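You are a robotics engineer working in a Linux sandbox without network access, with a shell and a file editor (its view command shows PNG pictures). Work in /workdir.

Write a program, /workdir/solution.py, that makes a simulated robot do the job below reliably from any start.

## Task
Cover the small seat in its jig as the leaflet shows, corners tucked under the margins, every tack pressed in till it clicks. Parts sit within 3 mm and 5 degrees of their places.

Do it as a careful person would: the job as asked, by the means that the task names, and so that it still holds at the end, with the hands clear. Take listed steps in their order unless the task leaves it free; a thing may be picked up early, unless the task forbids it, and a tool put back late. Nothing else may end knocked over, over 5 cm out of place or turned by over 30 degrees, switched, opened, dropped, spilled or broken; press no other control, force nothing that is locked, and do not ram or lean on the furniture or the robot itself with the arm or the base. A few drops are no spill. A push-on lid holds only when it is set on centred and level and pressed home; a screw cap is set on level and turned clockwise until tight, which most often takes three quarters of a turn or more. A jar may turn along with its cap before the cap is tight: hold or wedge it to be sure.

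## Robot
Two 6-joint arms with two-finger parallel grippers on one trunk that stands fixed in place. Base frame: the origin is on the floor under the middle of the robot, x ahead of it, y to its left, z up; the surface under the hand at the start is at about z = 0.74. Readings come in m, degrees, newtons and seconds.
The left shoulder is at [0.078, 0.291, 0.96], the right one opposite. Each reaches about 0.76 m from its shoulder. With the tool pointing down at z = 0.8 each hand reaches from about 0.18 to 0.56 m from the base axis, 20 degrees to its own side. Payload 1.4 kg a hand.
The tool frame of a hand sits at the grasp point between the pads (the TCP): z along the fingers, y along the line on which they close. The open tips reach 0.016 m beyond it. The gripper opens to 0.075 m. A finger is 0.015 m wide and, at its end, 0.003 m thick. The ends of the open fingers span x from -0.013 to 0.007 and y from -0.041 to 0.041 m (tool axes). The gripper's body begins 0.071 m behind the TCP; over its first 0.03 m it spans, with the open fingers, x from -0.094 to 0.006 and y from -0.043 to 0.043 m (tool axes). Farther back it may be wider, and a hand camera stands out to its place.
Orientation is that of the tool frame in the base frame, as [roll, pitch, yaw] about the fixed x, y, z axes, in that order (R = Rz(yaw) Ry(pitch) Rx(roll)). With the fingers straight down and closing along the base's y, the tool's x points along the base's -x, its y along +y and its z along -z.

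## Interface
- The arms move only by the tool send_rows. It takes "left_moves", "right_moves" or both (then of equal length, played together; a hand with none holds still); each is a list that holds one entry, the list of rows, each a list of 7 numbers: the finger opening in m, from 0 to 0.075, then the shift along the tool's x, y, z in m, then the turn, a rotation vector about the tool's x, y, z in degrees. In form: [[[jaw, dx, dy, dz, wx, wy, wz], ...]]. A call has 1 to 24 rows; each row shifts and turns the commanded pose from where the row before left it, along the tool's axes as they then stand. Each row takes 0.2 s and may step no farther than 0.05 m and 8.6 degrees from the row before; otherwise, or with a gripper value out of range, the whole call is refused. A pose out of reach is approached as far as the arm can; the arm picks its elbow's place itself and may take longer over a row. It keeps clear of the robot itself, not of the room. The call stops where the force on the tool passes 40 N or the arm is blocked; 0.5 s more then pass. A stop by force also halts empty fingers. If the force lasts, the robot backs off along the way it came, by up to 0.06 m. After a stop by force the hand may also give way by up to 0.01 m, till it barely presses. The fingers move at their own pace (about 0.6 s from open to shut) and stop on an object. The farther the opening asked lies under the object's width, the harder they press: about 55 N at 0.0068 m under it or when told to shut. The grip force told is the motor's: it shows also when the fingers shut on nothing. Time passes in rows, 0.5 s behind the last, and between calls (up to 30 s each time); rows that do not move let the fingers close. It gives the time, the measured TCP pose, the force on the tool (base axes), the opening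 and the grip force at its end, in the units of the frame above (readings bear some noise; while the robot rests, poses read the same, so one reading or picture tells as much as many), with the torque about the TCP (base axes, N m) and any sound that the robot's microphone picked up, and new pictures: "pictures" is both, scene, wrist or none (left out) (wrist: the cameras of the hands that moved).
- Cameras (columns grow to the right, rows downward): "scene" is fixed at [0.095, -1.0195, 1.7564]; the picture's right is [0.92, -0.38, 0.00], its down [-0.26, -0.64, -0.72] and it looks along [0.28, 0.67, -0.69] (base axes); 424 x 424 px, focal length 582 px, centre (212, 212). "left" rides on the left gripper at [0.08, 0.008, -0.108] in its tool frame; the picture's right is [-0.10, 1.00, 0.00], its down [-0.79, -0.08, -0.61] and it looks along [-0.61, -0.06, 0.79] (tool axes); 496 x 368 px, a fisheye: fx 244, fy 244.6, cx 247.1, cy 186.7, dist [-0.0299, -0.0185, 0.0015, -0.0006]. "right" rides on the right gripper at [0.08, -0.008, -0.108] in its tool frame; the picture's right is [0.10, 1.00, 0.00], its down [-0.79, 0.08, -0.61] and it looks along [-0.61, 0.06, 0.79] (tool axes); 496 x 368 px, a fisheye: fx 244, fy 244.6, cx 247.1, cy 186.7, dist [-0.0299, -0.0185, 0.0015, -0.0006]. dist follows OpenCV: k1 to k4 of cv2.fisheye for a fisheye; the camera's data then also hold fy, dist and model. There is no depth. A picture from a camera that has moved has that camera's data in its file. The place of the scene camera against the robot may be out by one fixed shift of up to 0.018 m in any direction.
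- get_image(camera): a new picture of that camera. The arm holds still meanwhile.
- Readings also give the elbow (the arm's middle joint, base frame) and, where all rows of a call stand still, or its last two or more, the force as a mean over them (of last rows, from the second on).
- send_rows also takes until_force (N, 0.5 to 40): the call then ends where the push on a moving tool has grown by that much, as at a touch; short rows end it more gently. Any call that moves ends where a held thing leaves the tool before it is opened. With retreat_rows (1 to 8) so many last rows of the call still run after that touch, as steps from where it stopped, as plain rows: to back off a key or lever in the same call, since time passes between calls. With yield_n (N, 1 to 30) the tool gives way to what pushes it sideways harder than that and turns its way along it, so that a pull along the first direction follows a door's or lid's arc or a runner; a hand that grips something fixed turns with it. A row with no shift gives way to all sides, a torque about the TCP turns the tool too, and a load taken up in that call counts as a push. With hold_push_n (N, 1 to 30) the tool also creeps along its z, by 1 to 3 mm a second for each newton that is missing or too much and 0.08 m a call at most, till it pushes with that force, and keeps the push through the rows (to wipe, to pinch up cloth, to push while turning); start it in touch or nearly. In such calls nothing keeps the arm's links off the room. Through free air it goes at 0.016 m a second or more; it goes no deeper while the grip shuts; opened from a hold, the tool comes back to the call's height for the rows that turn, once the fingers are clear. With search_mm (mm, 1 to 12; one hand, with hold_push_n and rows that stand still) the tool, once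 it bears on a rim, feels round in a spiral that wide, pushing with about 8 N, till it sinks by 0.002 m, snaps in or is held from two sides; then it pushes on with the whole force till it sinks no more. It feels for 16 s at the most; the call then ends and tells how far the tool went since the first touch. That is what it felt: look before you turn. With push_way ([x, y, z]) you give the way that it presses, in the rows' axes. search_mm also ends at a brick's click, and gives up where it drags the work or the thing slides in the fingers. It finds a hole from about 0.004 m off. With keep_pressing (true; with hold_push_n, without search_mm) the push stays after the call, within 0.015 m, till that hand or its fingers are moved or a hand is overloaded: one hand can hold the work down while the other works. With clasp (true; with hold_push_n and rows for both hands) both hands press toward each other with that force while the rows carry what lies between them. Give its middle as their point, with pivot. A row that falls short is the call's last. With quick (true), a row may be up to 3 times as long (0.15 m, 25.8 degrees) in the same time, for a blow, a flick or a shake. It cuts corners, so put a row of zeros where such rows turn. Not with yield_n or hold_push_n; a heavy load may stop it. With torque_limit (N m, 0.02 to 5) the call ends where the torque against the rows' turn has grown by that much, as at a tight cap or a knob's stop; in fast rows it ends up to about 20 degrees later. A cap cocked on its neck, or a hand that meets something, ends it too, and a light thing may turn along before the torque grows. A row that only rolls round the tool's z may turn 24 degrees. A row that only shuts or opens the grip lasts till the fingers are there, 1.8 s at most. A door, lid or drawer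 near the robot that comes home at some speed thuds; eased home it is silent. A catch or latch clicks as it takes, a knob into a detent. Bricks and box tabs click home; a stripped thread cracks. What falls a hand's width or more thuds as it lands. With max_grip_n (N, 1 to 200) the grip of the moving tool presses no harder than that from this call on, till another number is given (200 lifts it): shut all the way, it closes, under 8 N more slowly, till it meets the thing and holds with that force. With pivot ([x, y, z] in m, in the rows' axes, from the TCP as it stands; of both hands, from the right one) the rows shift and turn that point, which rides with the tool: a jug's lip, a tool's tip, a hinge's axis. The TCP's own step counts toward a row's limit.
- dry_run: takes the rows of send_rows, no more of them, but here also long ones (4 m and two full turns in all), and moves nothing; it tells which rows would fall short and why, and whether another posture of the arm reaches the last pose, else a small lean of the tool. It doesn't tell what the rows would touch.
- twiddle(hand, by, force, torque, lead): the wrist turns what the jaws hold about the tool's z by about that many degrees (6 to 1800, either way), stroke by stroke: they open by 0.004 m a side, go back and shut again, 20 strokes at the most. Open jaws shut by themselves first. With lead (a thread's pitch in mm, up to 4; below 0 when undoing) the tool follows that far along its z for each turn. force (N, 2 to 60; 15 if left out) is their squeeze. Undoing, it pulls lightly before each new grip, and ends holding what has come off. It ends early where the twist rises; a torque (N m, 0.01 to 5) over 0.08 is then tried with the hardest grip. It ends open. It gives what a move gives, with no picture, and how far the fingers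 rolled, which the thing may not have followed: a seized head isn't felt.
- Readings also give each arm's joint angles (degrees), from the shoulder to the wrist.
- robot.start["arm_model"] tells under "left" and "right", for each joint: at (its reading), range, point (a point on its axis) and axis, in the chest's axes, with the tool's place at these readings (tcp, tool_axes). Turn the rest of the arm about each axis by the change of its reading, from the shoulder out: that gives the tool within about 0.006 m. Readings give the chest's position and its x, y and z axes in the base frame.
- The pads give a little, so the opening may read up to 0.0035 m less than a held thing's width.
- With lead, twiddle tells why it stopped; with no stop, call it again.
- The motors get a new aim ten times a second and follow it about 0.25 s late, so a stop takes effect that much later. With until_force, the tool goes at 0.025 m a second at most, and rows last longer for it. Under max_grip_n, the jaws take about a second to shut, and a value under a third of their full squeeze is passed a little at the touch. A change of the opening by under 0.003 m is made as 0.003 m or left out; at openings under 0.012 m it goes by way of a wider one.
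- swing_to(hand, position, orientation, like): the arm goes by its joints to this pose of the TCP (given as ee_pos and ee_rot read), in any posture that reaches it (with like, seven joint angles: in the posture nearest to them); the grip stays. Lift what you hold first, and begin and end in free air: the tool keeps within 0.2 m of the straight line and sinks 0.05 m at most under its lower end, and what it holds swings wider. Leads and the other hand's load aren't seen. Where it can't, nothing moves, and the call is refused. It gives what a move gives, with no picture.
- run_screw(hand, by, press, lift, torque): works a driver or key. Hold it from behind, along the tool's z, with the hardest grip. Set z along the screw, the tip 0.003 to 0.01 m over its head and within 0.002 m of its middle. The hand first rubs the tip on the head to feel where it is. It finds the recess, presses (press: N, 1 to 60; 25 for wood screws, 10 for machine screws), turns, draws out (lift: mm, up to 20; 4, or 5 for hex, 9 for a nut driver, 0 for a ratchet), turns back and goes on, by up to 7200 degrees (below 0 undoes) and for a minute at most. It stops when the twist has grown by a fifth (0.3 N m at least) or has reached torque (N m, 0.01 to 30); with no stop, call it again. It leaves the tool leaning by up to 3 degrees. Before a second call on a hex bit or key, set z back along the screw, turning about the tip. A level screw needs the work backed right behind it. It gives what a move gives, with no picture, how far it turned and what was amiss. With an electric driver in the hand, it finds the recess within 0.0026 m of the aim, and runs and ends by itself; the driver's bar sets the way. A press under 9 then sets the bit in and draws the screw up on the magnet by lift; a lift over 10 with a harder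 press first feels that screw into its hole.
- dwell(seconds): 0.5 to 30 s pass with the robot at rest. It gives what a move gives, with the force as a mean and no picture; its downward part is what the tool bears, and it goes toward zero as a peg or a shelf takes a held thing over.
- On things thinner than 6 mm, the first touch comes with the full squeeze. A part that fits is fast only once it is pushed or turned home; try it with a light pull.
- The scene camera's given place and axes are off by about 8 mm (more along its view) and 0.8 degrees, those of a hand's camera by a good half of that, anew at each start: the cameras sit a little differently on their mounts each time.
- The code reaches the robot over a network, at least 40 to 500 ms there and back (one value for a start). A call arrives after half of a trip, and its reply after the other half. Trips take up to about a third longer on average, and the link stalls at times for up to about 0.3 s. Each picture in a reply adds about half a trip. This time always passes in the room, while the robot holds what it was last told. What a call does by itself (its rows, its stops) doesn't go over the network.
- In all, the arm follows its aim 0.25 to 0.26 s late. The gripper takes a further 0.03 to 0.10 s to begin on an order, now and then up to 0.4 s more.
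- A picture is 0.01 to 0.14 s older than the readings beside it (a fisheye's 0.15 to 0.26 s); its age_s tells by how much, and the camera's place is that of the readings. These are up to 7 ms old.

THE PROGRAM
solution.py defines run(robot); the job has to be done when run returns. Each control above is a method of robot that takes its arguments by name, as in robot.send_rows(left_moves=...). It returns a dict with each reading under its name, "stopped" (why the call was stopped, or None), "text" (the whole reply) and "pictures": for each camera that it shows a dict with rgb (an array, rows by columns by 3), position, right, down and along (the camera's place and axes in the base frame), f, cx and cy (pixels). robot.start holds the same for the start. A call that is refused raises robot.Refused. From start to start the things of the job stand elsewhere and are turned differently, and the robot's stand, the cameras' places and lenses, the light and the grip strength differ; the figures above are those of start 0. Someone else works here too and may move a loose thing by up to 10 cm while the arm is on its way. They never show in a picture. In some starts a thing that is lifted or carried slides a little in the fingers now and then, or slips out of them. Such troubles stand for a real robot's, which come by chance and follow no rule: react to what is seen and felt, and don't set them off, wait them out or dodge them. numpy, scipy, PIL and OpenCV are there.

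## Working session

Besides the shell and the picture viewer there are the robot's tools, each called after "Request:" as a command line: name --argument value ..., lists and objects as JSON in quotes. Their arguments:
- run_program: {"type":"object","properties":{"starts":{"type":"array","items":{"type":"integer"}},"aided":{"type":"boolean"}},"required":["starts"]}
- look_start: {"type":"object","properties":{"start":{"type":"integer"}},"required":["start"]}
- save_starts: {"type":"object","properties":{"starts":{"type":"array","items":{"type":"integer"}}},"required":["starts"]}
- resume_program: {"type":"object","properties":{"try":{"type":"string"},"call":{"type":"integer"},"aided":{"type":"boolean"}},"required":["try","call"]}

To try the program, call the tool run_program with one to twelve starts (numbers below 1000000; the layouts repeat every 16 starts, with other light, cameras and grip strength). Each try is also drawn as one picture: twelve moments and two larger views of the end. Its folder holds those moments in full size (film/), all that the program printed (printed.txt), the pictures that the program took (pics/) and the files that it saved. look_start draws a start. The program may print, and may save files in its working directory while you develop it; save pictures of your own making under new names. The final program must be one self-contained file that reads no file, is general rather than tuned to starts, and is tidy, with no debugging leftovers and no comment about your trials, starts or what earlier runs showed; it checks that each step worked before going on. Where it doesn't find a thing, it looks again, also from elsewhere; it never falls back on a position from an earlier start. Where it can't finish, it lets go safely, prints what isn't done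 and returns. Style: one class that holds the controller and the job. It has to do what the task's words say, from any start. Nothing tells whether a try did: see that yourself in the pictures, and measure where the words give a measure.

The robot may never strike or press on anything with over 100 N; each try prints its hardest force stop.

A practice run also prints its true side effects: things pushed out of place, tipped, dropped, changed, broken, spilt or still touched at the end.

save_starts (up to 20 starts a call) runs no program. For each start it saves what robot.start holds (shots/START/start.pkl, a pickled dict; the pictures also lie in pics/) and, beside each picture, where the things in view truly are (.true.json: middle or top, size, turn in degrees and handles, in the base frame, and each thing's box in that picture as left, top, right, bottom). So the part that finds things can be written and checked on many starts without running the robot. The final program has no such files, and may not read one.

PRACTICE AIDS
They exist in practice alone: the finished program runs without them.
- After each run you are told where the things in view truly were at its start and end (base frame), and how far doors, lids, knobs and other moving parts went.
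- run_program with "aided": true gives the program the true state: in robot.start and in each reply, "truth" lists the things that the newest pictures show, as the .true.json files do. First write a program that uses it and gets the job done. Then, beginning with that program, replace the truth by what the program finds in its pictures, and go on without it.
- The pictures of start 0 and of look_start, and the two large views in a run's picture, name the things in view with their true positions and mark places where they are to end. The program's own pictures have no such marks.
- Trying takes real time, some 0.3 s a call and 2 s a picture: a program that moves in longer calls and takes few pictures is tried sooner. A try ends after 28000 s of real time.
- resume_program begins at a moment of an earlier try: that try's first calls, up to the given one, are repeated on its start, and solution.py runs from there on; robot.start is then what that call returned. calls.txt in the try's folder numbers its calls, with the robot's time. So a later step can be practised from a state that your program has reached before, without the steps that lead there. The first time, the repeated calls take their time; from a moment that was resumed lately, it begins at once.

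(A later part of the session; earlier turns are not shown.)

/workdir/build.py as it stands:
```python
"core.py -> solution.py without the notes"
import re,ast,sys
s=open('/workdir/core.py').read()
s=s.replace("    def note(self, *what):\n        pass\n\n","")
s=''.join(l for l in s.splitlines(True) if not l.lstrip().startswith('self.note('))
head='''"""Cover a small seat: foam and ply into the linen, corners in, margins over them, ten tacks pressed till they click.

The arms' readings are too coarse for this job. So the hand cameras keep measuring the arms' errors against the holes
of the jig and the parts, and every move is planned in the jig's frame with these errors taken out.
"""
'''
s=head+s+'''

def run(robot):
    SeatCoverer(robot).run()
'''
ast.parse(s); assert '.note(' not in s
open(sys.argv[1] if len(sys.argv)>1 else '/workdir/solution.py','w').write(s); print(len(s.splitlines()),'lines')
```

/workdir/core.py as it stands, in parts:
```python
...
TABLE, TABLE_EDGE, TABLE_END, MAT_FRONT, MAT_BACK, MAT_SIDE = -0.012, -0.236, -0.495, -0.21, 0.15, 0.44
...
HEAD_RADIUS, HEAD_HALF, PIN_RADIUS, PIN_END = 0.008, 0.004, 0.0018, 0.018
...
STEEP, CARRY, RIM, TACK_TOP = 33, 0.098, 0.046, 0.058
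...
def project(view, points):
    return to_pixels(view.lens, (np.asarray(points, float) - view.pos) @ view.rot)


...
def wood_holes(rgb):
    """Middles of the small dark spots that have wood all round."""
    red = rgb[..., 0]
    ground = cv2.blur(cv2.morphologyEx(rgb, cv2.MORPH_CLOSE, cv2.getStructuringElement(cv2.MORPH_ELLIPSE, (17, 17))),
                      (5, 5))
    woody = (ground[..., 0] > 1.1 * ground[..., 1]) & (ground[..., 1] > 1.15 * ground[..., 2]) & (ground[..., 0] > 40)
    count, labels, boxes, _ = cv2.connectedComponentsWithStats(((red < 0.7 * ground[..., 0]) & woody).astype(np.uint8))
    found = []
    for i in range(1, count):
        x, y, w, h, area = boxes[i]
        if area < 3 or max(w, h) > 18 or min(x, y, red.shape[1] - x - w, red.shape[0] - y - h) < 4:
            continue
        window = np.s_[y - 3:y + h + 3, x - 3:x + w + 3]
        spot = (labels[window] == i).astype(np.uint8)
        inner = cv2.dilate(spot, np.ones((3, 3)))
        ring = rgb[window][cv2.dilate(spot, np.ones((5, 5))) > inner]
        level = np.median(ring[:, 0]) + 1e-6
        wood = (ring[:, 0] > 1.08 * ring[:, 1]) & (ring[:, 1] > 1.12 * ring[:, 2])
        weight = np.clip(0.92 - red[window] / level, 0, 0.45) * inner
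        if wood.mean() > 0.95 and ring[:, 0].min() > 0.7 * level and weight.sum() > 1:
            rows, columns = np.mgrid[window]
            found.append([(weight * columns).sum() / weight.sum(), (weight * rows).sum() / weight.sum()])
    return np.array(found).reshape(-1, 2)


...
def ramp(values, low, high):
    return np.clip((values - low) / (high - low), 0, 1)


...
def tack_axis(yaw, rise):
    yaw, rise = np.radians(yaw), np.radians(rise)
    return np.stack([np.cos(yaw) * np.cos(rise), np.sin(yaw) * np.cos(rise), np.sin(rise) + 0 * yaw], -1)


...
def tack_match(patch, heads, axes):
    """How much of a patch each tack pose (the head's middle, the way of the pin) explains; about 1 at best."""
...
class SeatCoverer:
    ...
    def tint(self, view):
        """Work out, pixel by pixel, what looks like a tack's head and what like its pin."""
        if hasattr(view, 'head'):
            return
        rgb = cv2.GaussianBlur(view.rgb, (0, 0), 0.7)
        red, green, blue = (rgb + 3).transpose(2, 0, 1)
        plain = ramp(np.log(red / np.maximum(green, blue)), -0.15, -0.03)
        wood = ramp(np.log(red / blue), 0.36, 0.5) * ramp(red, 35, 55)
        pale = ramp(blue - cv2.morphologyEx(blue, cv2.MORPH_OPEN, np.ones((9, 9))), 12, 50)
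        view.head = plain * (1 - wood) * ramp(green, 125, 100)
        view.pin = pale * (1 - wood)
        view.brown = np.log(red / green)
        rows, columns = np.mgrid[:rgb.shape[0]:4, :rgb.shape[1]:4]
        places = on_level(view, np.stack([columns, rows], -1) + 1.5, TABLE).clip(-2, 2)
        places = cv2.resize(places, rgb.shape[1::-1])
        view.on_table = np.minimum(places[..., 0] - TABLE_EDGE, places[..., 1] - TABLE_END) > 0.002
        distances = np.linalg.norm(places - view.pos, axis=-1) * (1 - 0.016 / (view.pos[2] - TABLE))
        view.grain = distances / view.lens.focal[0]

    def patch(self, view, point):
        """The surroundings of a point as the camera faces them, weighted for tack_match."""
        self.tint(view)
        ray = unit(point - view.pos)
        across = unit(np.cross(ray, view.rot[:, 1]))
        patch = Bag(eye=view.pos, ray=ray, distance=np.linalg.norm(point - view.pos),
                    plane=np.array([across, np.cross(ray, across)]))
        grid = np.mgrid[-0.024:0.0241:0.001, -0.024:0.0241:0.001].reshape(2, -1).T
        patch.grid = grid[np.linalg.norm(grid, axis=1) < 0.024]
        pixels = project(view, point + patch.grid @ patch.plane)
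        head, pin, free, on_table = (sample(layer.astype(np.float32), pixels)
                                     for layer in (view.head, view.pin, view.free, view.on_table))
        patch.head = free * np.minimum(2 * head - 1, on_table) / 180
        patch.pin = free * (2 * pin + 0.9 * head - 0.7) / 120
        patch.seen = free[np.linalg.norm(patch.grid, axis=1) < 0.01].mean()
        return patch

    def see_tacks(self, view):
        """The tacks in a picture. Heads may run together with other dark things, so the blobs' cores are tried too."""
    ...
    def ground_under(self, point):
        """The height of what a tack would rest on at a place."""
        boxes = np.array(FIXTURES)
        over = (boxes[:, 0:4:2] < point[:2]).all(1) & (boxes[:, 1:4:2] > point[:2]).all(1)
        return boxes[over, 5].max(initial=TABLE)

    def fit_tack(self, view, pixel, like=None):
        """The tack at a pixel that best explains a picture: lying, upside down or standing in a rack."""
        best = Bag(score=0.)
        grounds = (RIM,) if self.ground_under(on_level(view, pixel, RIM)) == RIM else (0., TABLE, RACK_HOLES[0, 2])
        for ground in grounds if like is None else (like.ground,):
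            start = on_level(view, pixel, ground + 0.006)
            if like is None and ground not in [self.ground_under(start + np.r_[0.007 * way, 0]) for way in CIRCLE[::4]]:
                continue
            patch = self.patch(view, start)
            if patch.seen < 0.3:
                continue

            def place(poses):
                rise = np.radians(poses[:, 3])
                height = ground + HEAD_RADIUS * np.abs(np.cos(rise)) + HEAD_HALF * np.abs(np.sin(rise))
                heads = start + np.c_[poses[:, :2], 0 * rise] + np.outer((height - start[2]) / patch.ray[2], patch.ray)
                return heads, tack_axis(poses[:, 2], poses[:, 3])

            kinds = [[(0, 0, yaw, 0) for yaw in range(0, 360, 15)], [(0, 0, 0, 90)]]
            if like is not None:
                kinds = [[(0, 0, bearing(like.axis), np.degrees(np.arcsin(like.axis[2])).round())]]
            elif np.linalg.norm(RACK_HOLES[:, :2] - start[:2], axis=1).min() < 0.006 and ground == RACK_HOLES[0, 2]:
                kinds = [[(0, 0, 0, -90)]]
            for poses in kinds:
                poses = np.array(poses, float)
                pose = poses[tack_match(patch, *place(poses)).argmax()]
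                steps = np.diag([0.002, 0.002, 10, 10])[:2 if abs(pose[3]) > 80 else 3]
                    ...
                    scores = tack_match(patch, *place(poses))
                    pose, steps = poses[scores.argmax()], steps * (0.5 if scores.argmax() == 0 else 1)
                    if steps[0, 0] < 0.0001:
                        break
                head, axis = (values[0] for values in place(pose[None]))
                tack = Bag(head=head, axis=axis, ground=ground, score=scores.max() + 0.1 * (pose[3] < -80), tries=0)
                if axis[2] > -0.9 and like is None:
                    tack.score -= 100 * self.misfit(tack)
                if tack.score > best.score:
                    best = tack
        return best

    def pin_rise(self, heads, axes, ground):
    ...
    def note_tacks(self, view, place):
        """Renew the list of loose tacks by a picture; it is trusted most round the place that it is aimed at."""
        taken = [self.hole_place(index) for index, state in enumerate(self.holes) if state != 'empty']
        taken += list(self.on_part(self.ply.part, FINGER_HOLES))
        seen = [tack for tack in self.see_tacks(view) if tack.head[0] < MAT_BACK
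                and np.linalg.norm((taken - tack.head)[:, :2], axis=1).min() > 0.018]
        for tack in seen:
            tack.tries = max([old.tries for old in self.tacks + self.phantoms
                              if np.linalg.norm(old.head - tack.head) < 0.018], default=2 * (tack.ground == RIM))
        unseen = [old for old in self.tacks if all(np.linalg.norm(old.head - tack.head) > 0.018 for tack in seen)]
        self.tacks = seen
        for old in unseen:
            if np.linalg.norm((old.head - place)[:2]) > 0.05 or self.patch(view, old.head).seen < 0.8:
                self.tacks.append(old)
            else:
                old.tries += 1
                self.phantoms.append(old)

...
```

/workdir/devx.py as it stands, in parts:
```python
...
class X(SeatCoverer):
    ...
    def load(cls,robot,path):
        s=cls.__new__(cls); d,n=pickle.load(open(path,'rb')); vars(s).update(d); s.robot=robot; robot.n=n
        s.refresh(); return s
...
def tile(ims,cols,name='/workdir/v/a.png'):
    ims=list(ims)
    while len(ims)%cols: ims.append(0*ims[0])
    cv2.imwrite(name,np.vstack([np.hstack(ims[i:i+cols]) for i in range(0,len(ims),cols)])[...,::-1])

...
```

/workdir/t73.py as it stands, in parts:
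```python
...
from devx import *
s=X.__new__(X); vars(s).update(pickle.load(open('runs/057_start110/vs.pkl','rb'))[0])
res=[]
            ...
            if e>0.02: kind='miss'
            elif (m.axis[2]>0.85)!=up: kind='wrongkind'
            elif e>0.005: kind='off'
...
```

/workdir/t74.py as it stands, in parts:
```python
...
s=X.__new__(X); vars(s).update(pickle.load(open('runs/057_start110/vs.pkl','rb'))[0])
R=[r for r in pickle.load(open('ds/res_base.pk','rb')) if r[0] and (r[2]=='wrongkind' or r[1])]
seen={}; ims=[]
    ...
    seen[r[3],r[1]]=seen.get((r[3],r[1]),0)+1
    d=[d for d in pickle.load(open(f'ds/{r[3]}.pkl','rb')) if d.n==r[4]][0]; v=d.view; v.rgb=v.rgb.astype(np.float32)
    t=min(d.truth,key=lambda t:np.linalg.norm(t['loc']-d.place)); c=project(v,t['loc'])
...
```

View /workdir/v/a.png

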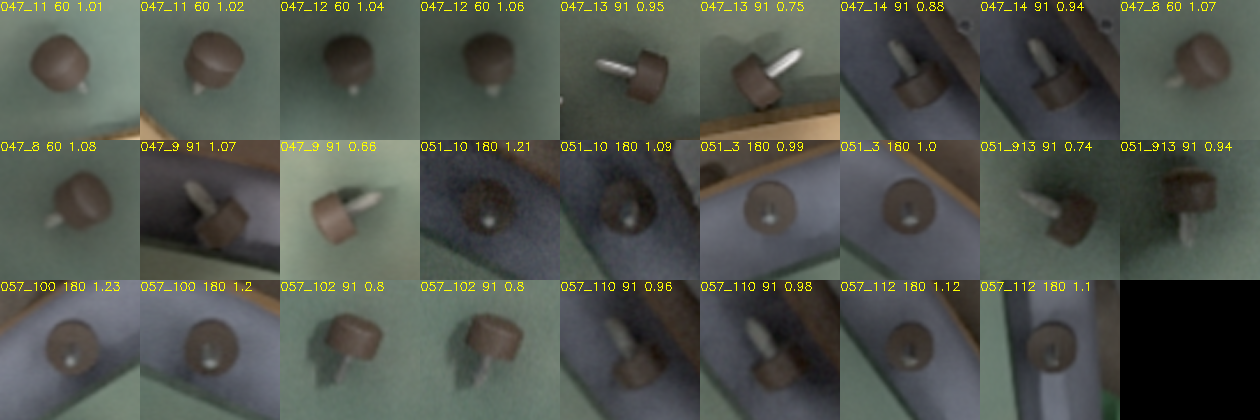

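```bash
cd /workdir && cat > t75.py <<'E'
import sys,glob
from devx import *
s=X.__new__(X); vars(s).update(pickle.load(open('runs/057_start110/vs.pkl','rb'))[0])
R=[r for r in pickle.load(open('ds/res_base.pk','rb')) if r[0] and (r[2]=='wrongkind' or r[1])]
seen={}; ims=[]; out=[]
for r in R:
    if seen.get((r[3],r[1]),0)>=2: continue
    seen[r[3],r[1]]=seen.get((r[3],r[1]),0)+1
    d=[d for d in pickle.load(open(f'ds/{r[3]}.pkl','rb')) if d.n==r[4]][0]; v=d.view; v.rgb=v.rgb.astype(np.float32)
    t=min(d.truth,key=lambda t:np.linalg.norm(t['loc']-d.place)); c=project(v,t['loc']); s.tint(v)
    im=(255*cv2.resize(cv2.getRectSubPix(np.dstack([v.head,v.pin,0*v.pin]).astype(np.float32),(61,61),tuple(map(float,c))),None,fx=2.3,fy=2.3)).astype(np.uint8).copy()
    p=s.patch(v,t['loc']); g=s.ground_under(t['loc']); sc=[]
    for rise in (0,-30,90):
        P=np.array([(x,y,a) for x in np.arange(-9,9.1,1.5) for y in np.arange(-9,9.1,1.5) for a in (range(0,360,20) if rise<80 else [0])])
        h=g+HEAD_RADIUS*abs(np.cos(np.radians(rise)))+HEAD_HALF*abs(np.sin(np.radians(rise)))
        sc.append(tack_match(p,np.c_[t['loc'][:2]+P[:,:2]/1000,h+0*P[:,0]],tack_axis(P[:,2],rise+0*P[:,2])).max())
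    cv2.putText(im,f"{t['tilt']}: %.2f %.2f %.2f"%tuple(sc),(0,10),0,0.36,(255,255,255)); ims.append(im)
tile(ims,9)
E
python t75.py
```

```text
(no output)
```

View /workdir/v/a.png

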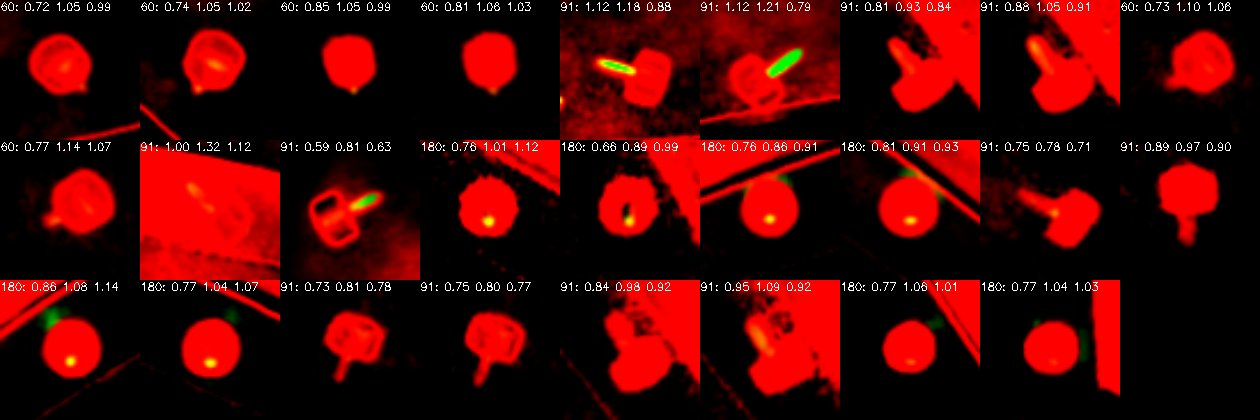

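```bash
cd /workdir && cp core.py old_core12.py && mkdir -p var1 var2 var3 && python - <<'E'
s=open('core.py').read()
def rep(s,a,b):
    assert s.count(a)==1,a
    return s.replace(a,b)
s1=rep(s,'''                if tack.score > best.score:
                    best = tack
        return best
''','''                found.append(tack)
        return max(found, key=lambda tack: tack.score - 0.1 * (tack.axis[2] > 0.9), default=Bag(score=0.))
''')
s1=rep(s1,"        best = Bag(score=0.)\n        grounds","        found = []\n        grounds")
open('var1/core.py','w').write(s1)
s2=rep(s1,"        pale = ramp(blue - cv2.morphologyEx(blue, cv2.MORPH_OPEN, np.ones((9, 9))), 12, 50)\n",
"        ground = cv2.morphologyEx(blue, cv2.MORPH_OPEN, np.ones((9, 9)))\n        pale = ramp((blue - ground) / (ground + 25), 0.1, 0.42)\n")
open('var2/core.py','w').write(s2)
s3=rep(s2,"(2 * pin + 0.9 * head - 0.7) / 120","(2 * pin + 1.1 * head - 0.7) / 120")
open('var3/core.py','w').write(s3)
E
export OMP_NUM_THREADS=1 OPENBLAS_NUM_THREADS=1
(python t73.py base > ds/base.txt; CORE=/workdir/var2 python t73.py v2 > ds/v2.txt) & (CORE=/workdir/var1 python t73.py v1 > ds/v1.txt; CORE=/workdir/var3 python t73.py v3 > ds/v3.txt); wait; for v in base v1 v2 v3; do echo $v; sed "s/False/F/g; s/True/T/g; s/'//g" ds/$v.txt; done
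```

```text
base
[((F, F, miss), 8), ((F, F, off), 9), ((F, F, ok), 177), ((F, F, phantom), 3), ((F, F, wrongkind), 6), ((F, T, ok), 5), ((F, T, wrongkind), 1), ((T, F, miss), 5), ((T, F, ok), 333), ((T, F, phantom), 7), ((T, F, wrongkind), 45), ((T, T, ok), 16)]
err 1.134055375404343
Counter({(wrongkind, F, 057110): 18, (wrongkind, F, 04711): 4, (wrongkind, F, 04712): 4, (miss, F, 0479): 4, (wrongkind, F, 0479): 4, (wrongkind, F, 051913): 4, (wrongkind, F, 057102): 4, (wrongkind, F, 04714): 3, (phantom, F, 051913): 3, (wrongkind, F, 04713): 2, (wrongkind, F, 0478): 2, (phantom, F, 057112): 2, (phantom, F, 04712): 1, (phantom, F, 0479): 1, (miss, F, 05110): 1})
v1
[((F, F, miss), 8), ((F, F, off), 10), ((F, F, ok), 182), ((F, F, phantom), 3), ((F, T, ok), 4), ((F, T, wrongkind), 2), ((T, F, miss), 5), ((T, F, off), 12), ((T, F, ok), 339), ((T, F, phantom), 7), ((T, F, wrongkind), 27), ((T, T, ok), 16)]
err 1.1486883015062723
Counter({(off, F, 057110): 11, (wrongkind, F, 057110): 7, (wrongkind, F, 04711): 4, (miss, F, 0479): 4, (wrongkind, F, 04712): 3, (wrongkind, F, 04714): 3, (wrongkind, F, 051913): 3, (phantom, F, 051913): 3, (wrongkind, F, 0478): 2, (wrongkind, F, 0479): 2, (wrongkind, F, 057102): 2, (phantom, F, 057112): 2, (phantom, F, 04712): 1, (off, F, 04713): 1, (wrongkind, F, 04713): 1, (phantom, F, 0479): 1, (miss, F, 05110): 1})
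v2
[((F, F, miss), 8), ((F, F, off), 9), ((F, F, ok), 182), ((F, F, phantom), 8), ((F, F, wrongkind), 1), ((F, T, ok), 3), ((F, T, wrongkind), 3), ((T, F, miss), 5), ((T, F, off), 7), ((T, F, ok), 353), ((T, F, phantom), 9), ((T, F, wrongkind), 18), ((T, T, ok), 16)]
err 1.1107483800304856
Counter({(wrongkind, F, 057110): 5, (wrongkind, F, 04711): 4, (miss, F, 0479): 4, (wrongkind, F, 04712): 3, (phantom, F, 0479): 3, (phantom, F, 051913): 3, (off, F, 057110): 3, (wrongkind, F, 04713): 2, (wrongkind, F, 0478): 2, (wrongkind, F, 0479): 2, (off, F, 0479): 2, (phantom, F, 057112): 2, (phantom, F, 04712): 1, (miss, F, 05110): 1, (off, F, 0519): 1, (off, F, 051913): 1})
v3
[((F, F, miss), 8), ((F, F, off), 9), ((F, F, ok), 183), ((F, F, phantom), 9), ((F, T, ok), 3), ((F, T, wrongkind), 3), ((T, F, miss), 4), ((T, F, off), 13), ((T, F, ok), 352), ((T, F, phantom), 12), ((T, F, wrongkind), 14), ((T, T, ok), 15), ((T, T, wrongkind), 1)]
err 1.0862788814580002
Counter({(off, F, 057110): 7, (wrongkind, F, 04711): 4, (phantom, F, 0479): 4, (off, F, 0479): 4, (phantom, F, 051913): 4, (wrongkind, F, 04712): 3, (miss, F, 0479): 3, (phantom, F, 04712): 2, (wrongkind, F, 04713): 2, (wrongkind, F, 0478): 2, (wrongkind, F, 057110): 2, (phantom, F, 057112): 2, (wrongkind, F, 0479): 1, (miss, F, 05110): 1, (wrongkind, T, 0513): 1, (off, F, 0519): 1, (off, F, 051913): 1})
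```

```bash
cd /workdir && mkdir -p var4 var5 && python - <<'E'
def rep(s,a,b):
    assert s.count(a)==1,a
    return s.replace(a,b)
for src,dst in (('var2','var4'),('var1','var5')):
    s=open(src+'/core.py').read()
    s=rep(s,"kinds = [[(0, 0, yaw, 0) for yaw in range(0, 360, 15)], [(0, 0, 0, 90)]]",
    "shifts = (0, 0.0035, -0.0035)\n            kinds = [list(product(shifts, shifts, range(0, 360, 20), [0])), [(0, 0, 0, 90)]]")
    open(dst+'/core.py','w').write(s)
E
export OMP_NUM_THREADS=1 OPENBLAS_NUM_THREADS=1
time ( (CORE=/workdir/var4 python t73.py v4 > ds/v4.txt) & (CORE=/workdir/var5 python t73.py v5 > ds/v5.txt); wait); for v in v4 v5; do echo $v; sed "s/False/F/g; s/True/T/g; s/'//g" ds/$v.txt; done
```

```text
v4
[((F, F, miss), 8), ((F, F, off), 4), ((F, F, ok), 187), ((F, F, phantom), 10), ((F, F, wrongkind), 1), ((F, T, ok), 4), ((F, T, wrongkind), 2), ((T, F, miss), 4), ((T, F, off), 3), ((T, F, ok), 364), ((T, F, phantom), 11), ((T, F, wrongkind), 12), ((T, T, ok), 16)]
err 1.118252212566466
Counter({(phantom, F, 0479): 5, (wrongkind, F, 04711): 4, (miss, F, 0479): 3, (wrongkind, F, 04712): 2, (phantom, F, 04712): 2, (off, F, 04713): 2, (wrongkind, F, 0478): 2, (phantom, F, 051913): 2, (wrongkind, F, 057110): 2, (phantom, F, 057112): 2, (wrongkind, F, 04713): 1, (wrongkind, F, 0479): 1, (miss, F, 05110): 1, (off, F, 051913): 1})
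v5
[((F, F, miss), 8), ((F, F, off), 5), ((F, F, ok), 186), ((F, F, phantom), 3), ((F, F, wrongkind), 1), ((F, T, ok), 4), ((F, T, wrongkind), 2), ((T, F, miss), 4), ((T, F, off), 5), ((T, F, ok), 357), ((T, F, phantom), 7), ((T, F, wrongkind), 17), ((T, T, ok), 16)]
err 1.149492884523835
Counter({(wrongkind, F, 057110): 6, (wrongkind, F, 04711): 4, (miss, F, 0479): 3, (off, F, 057110): 3, (wrongkind, F, 04712): 2, (wrongkind, F, 0478): 2, (phantom, F, 0479): 2, (wrongkind, F, 0479): 2, (phantom, F, 051913): 2, (phantom, F, 057112): 2, (phantom, F, 04712): 1, (off, F, 04713): 1, (wrongkind, F, 04713): 1, (off, F, 0479): 1, (miss, F, 05110): 1})
real	2m41.882s
user	4m46.413s
sys	0m24.277s
```

```bash
cd /workdir && cat > t76.py <<'E'
import sys,glob
from devx import *
s=X.__new__(X); vars(s).update(pickle.load(open('runs/057_start110/vs.pkl','rb'))[0])
R=sorted({r[3:5] for r in pickle.load(open('ds/res_v4.pk','rb')) if r[2]=='phantom'}); B={r[3:5] for r in pickle.load(open('ds/res_base.pk','rb')) if r[2]=='phantom'}
ims=[]
for r in R:
    d=[d for d in pickle.load(open(f'ds/{r[0]}.pkl','rb')) if d.n==r[1]][0]; v=d.view; v.rgb=v.rgb.astype(np.float32); A=[t['loc'] for t in d.truth]
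    for k in s.see_tacks(v):
        if k.head[2]<0.03 and k.head[0]<MAT_BACK and min([np.linalg.norm(k.head-a) for a in A],default=1)>0.025:
            im=cv2.resize(cv2.getRectSubPix(v.rgb,(61,61),tuple(map(float,project(v,k.head)))),None,fx=2.3,fy=2.3,interpolation=cv2.INTER_CUBIC); im=(255*(im/255).clip(0,1)**0.7).astype(np.uint8).copy()
            cv2.putText(im,f"{r[0][:3]}_{r[0][9:]} {k.score:.2f} {'old' if r in B else 'NEW'}",(0,10),0,0.4,(255,255,0)); cv2.putText(im,str((k.head*1000).round().astype(int)),(0,134),0,0.4,(255,255,0)); ims.append(im)
tile(ims,9)
E
CORE=/workdir/var4 python t76.py
```

```text
(no output)
```

View /workdir/v/a.png

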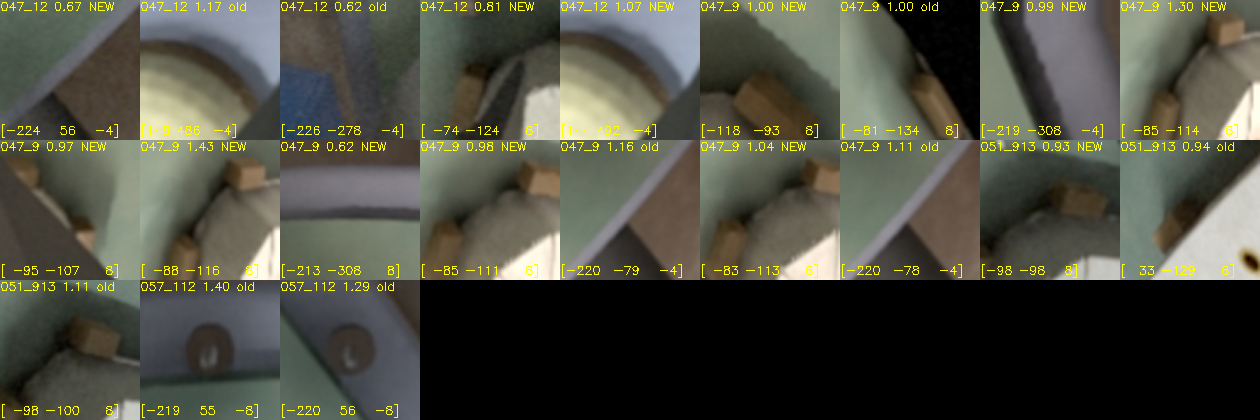

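```bash
cd /workdir && cp var4/core.py core.py && python - <<'E'
s=open('core.py').read()
def rep(a,b):
    global s
    assert s.count(a)==1,a
    s=s.replace(a,b)
rep('''        for tack in seen:
            tack.tries = max([old.tries for old in self.tacks + self.phantoms
                              if np.linalg.norm(old.head - tack.head) < 0.018], default=2 * (tack.ground == RIM))
''','''        for tack in seen:
            at_seat = bool(np.all(np.abs(tack.head[:2]) < (0.125, 0.145)))
            tack.tries = max([old.tries for old in self.tacks + self.phantoms
                              if np.linalg.norm(old.head - tack.head) < 0.018], default=3 * at_seat)
''')
rep('''"""Renew the list of loose tacks by a picture; it is trusted most round the place that it is aimed at."""''',
'''"""Renew the list of loose tacks by a picture; it is trusted most round the place that it is aimed at.

        Shadows at the seat can look like tacks, so what shows there counts as tried already and comes last.
        """''')
rep('''"""The tack at a pixel that best explains a picture: lying, upside down or standing in a rack."""''',
'''"""The tack at a pixel that best explains a picture: lying, standing in a rack or, less likely, upside down."""''')
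open('core.py','w').write(s)
E
grep -n "searches\|tries" core.py | cut -c1-150
```

```text
434:               tries=0)
905:                tack = Bag(head=head, axis=axis, ground=ground, score=scores.max() + 0.1 * (pose[3] < -80), tries=0)
1465:            reach = 0.0315 - 0.002 * (overhang > 30) - 0.001 * min(flap.tries, 2) - 0.003 * (sense < 0)
1527:                flap.tries += 1
1561:                if gap > -0.001 - 0.0004 * min(tack.tries, 3):
1599:                yield Bag(head=head, axis=tack_axis(yaw, 0), ground=0., tries=0)
1622:            tack.tries = max([old.tries for old in self.tacks + self.phantoms
1630:                old.tries += 1
1653:        for turned in np.roll([0, 60, -60], -int(tack.tries > 1) * int(tack.tries)):
1688:        held.width, held.tries, held.mishaps = arm.width, tack.tries, 0
1710:        place.tries, arm.held = arm.held.tries, None
1725:        ways = ways[min(max(tack.tries - 2, 0), len(ways) // 2):]
1839:        self.tacks.append(Bag(head=self.hole_place(index) + HEAD_RADIUS * UP, axis=UP, ground=RIM, score=0, tries=0))
1883:            self.tacks.append(Bag(head=below, axis=UP, ground=0., score=0, tries=0))
1901:        searches = 0
1903:            tacks = [tack for tack in self.tacks if tack.tries <= 2 * searches]
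1917:                    tack = min(tacks, key=lambda t: t.tries + abs(t.head[1]) + 0.8 * (side * t.head[1] < -0.05))
1918:                    tack.tries += 1
1920:                elif searches < 6:
1921:                    searches += 1
1922:                    self.seek_tacks(searches - 1)
```

```bash
cd /workdir && sed -i 's/default=3 \* at_seat/default=2 * at_seat/' core.py && python build.py && awk 'length>120{print FNR": "length}' solution.py; python -c "import solution" && sed -n 858,875p solution.py
```

```text
1978 lines
    @staticmethod
    def is_brown(view, head):
        """Whether a tack's head would have its colour; linen in the shade is as dark, but grey."""
        points = head + np.vstack([0.002 * CIRCLE, 0.0045 * CIRCLE]) @ view.rot.T[:2]
        return np.percentile(sample(view.brown, project(view, points)), 70) > 0.055

    def ground_under(self, point):
        """The height of what a tack would rest on at a place."""
        boxes = np.array(FIXTURES)
        over = (boxes[:, 0:4:2] < point[:2]).all(1) & (boxes[:, 1:4:2] > point[:2]).all(1)
        return boxes[over, 5].max(initial=TABLE)

    def fit_tack(self, view, pixel, like=None):
        """The tack at a pixel that best explains a picture: lying, standing in a rack or, less likely, upside down."""
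        found = []
        grounds = (RIM,) if self.ground_under(on_level(view, pixel, RIM)) == RIM else (0., TABLE, RACK_HOLES[0, 2])
        for ground in grounds if like is None else (like.ground,):
            start = on_level(view, pixel, ground + 0.006)
```

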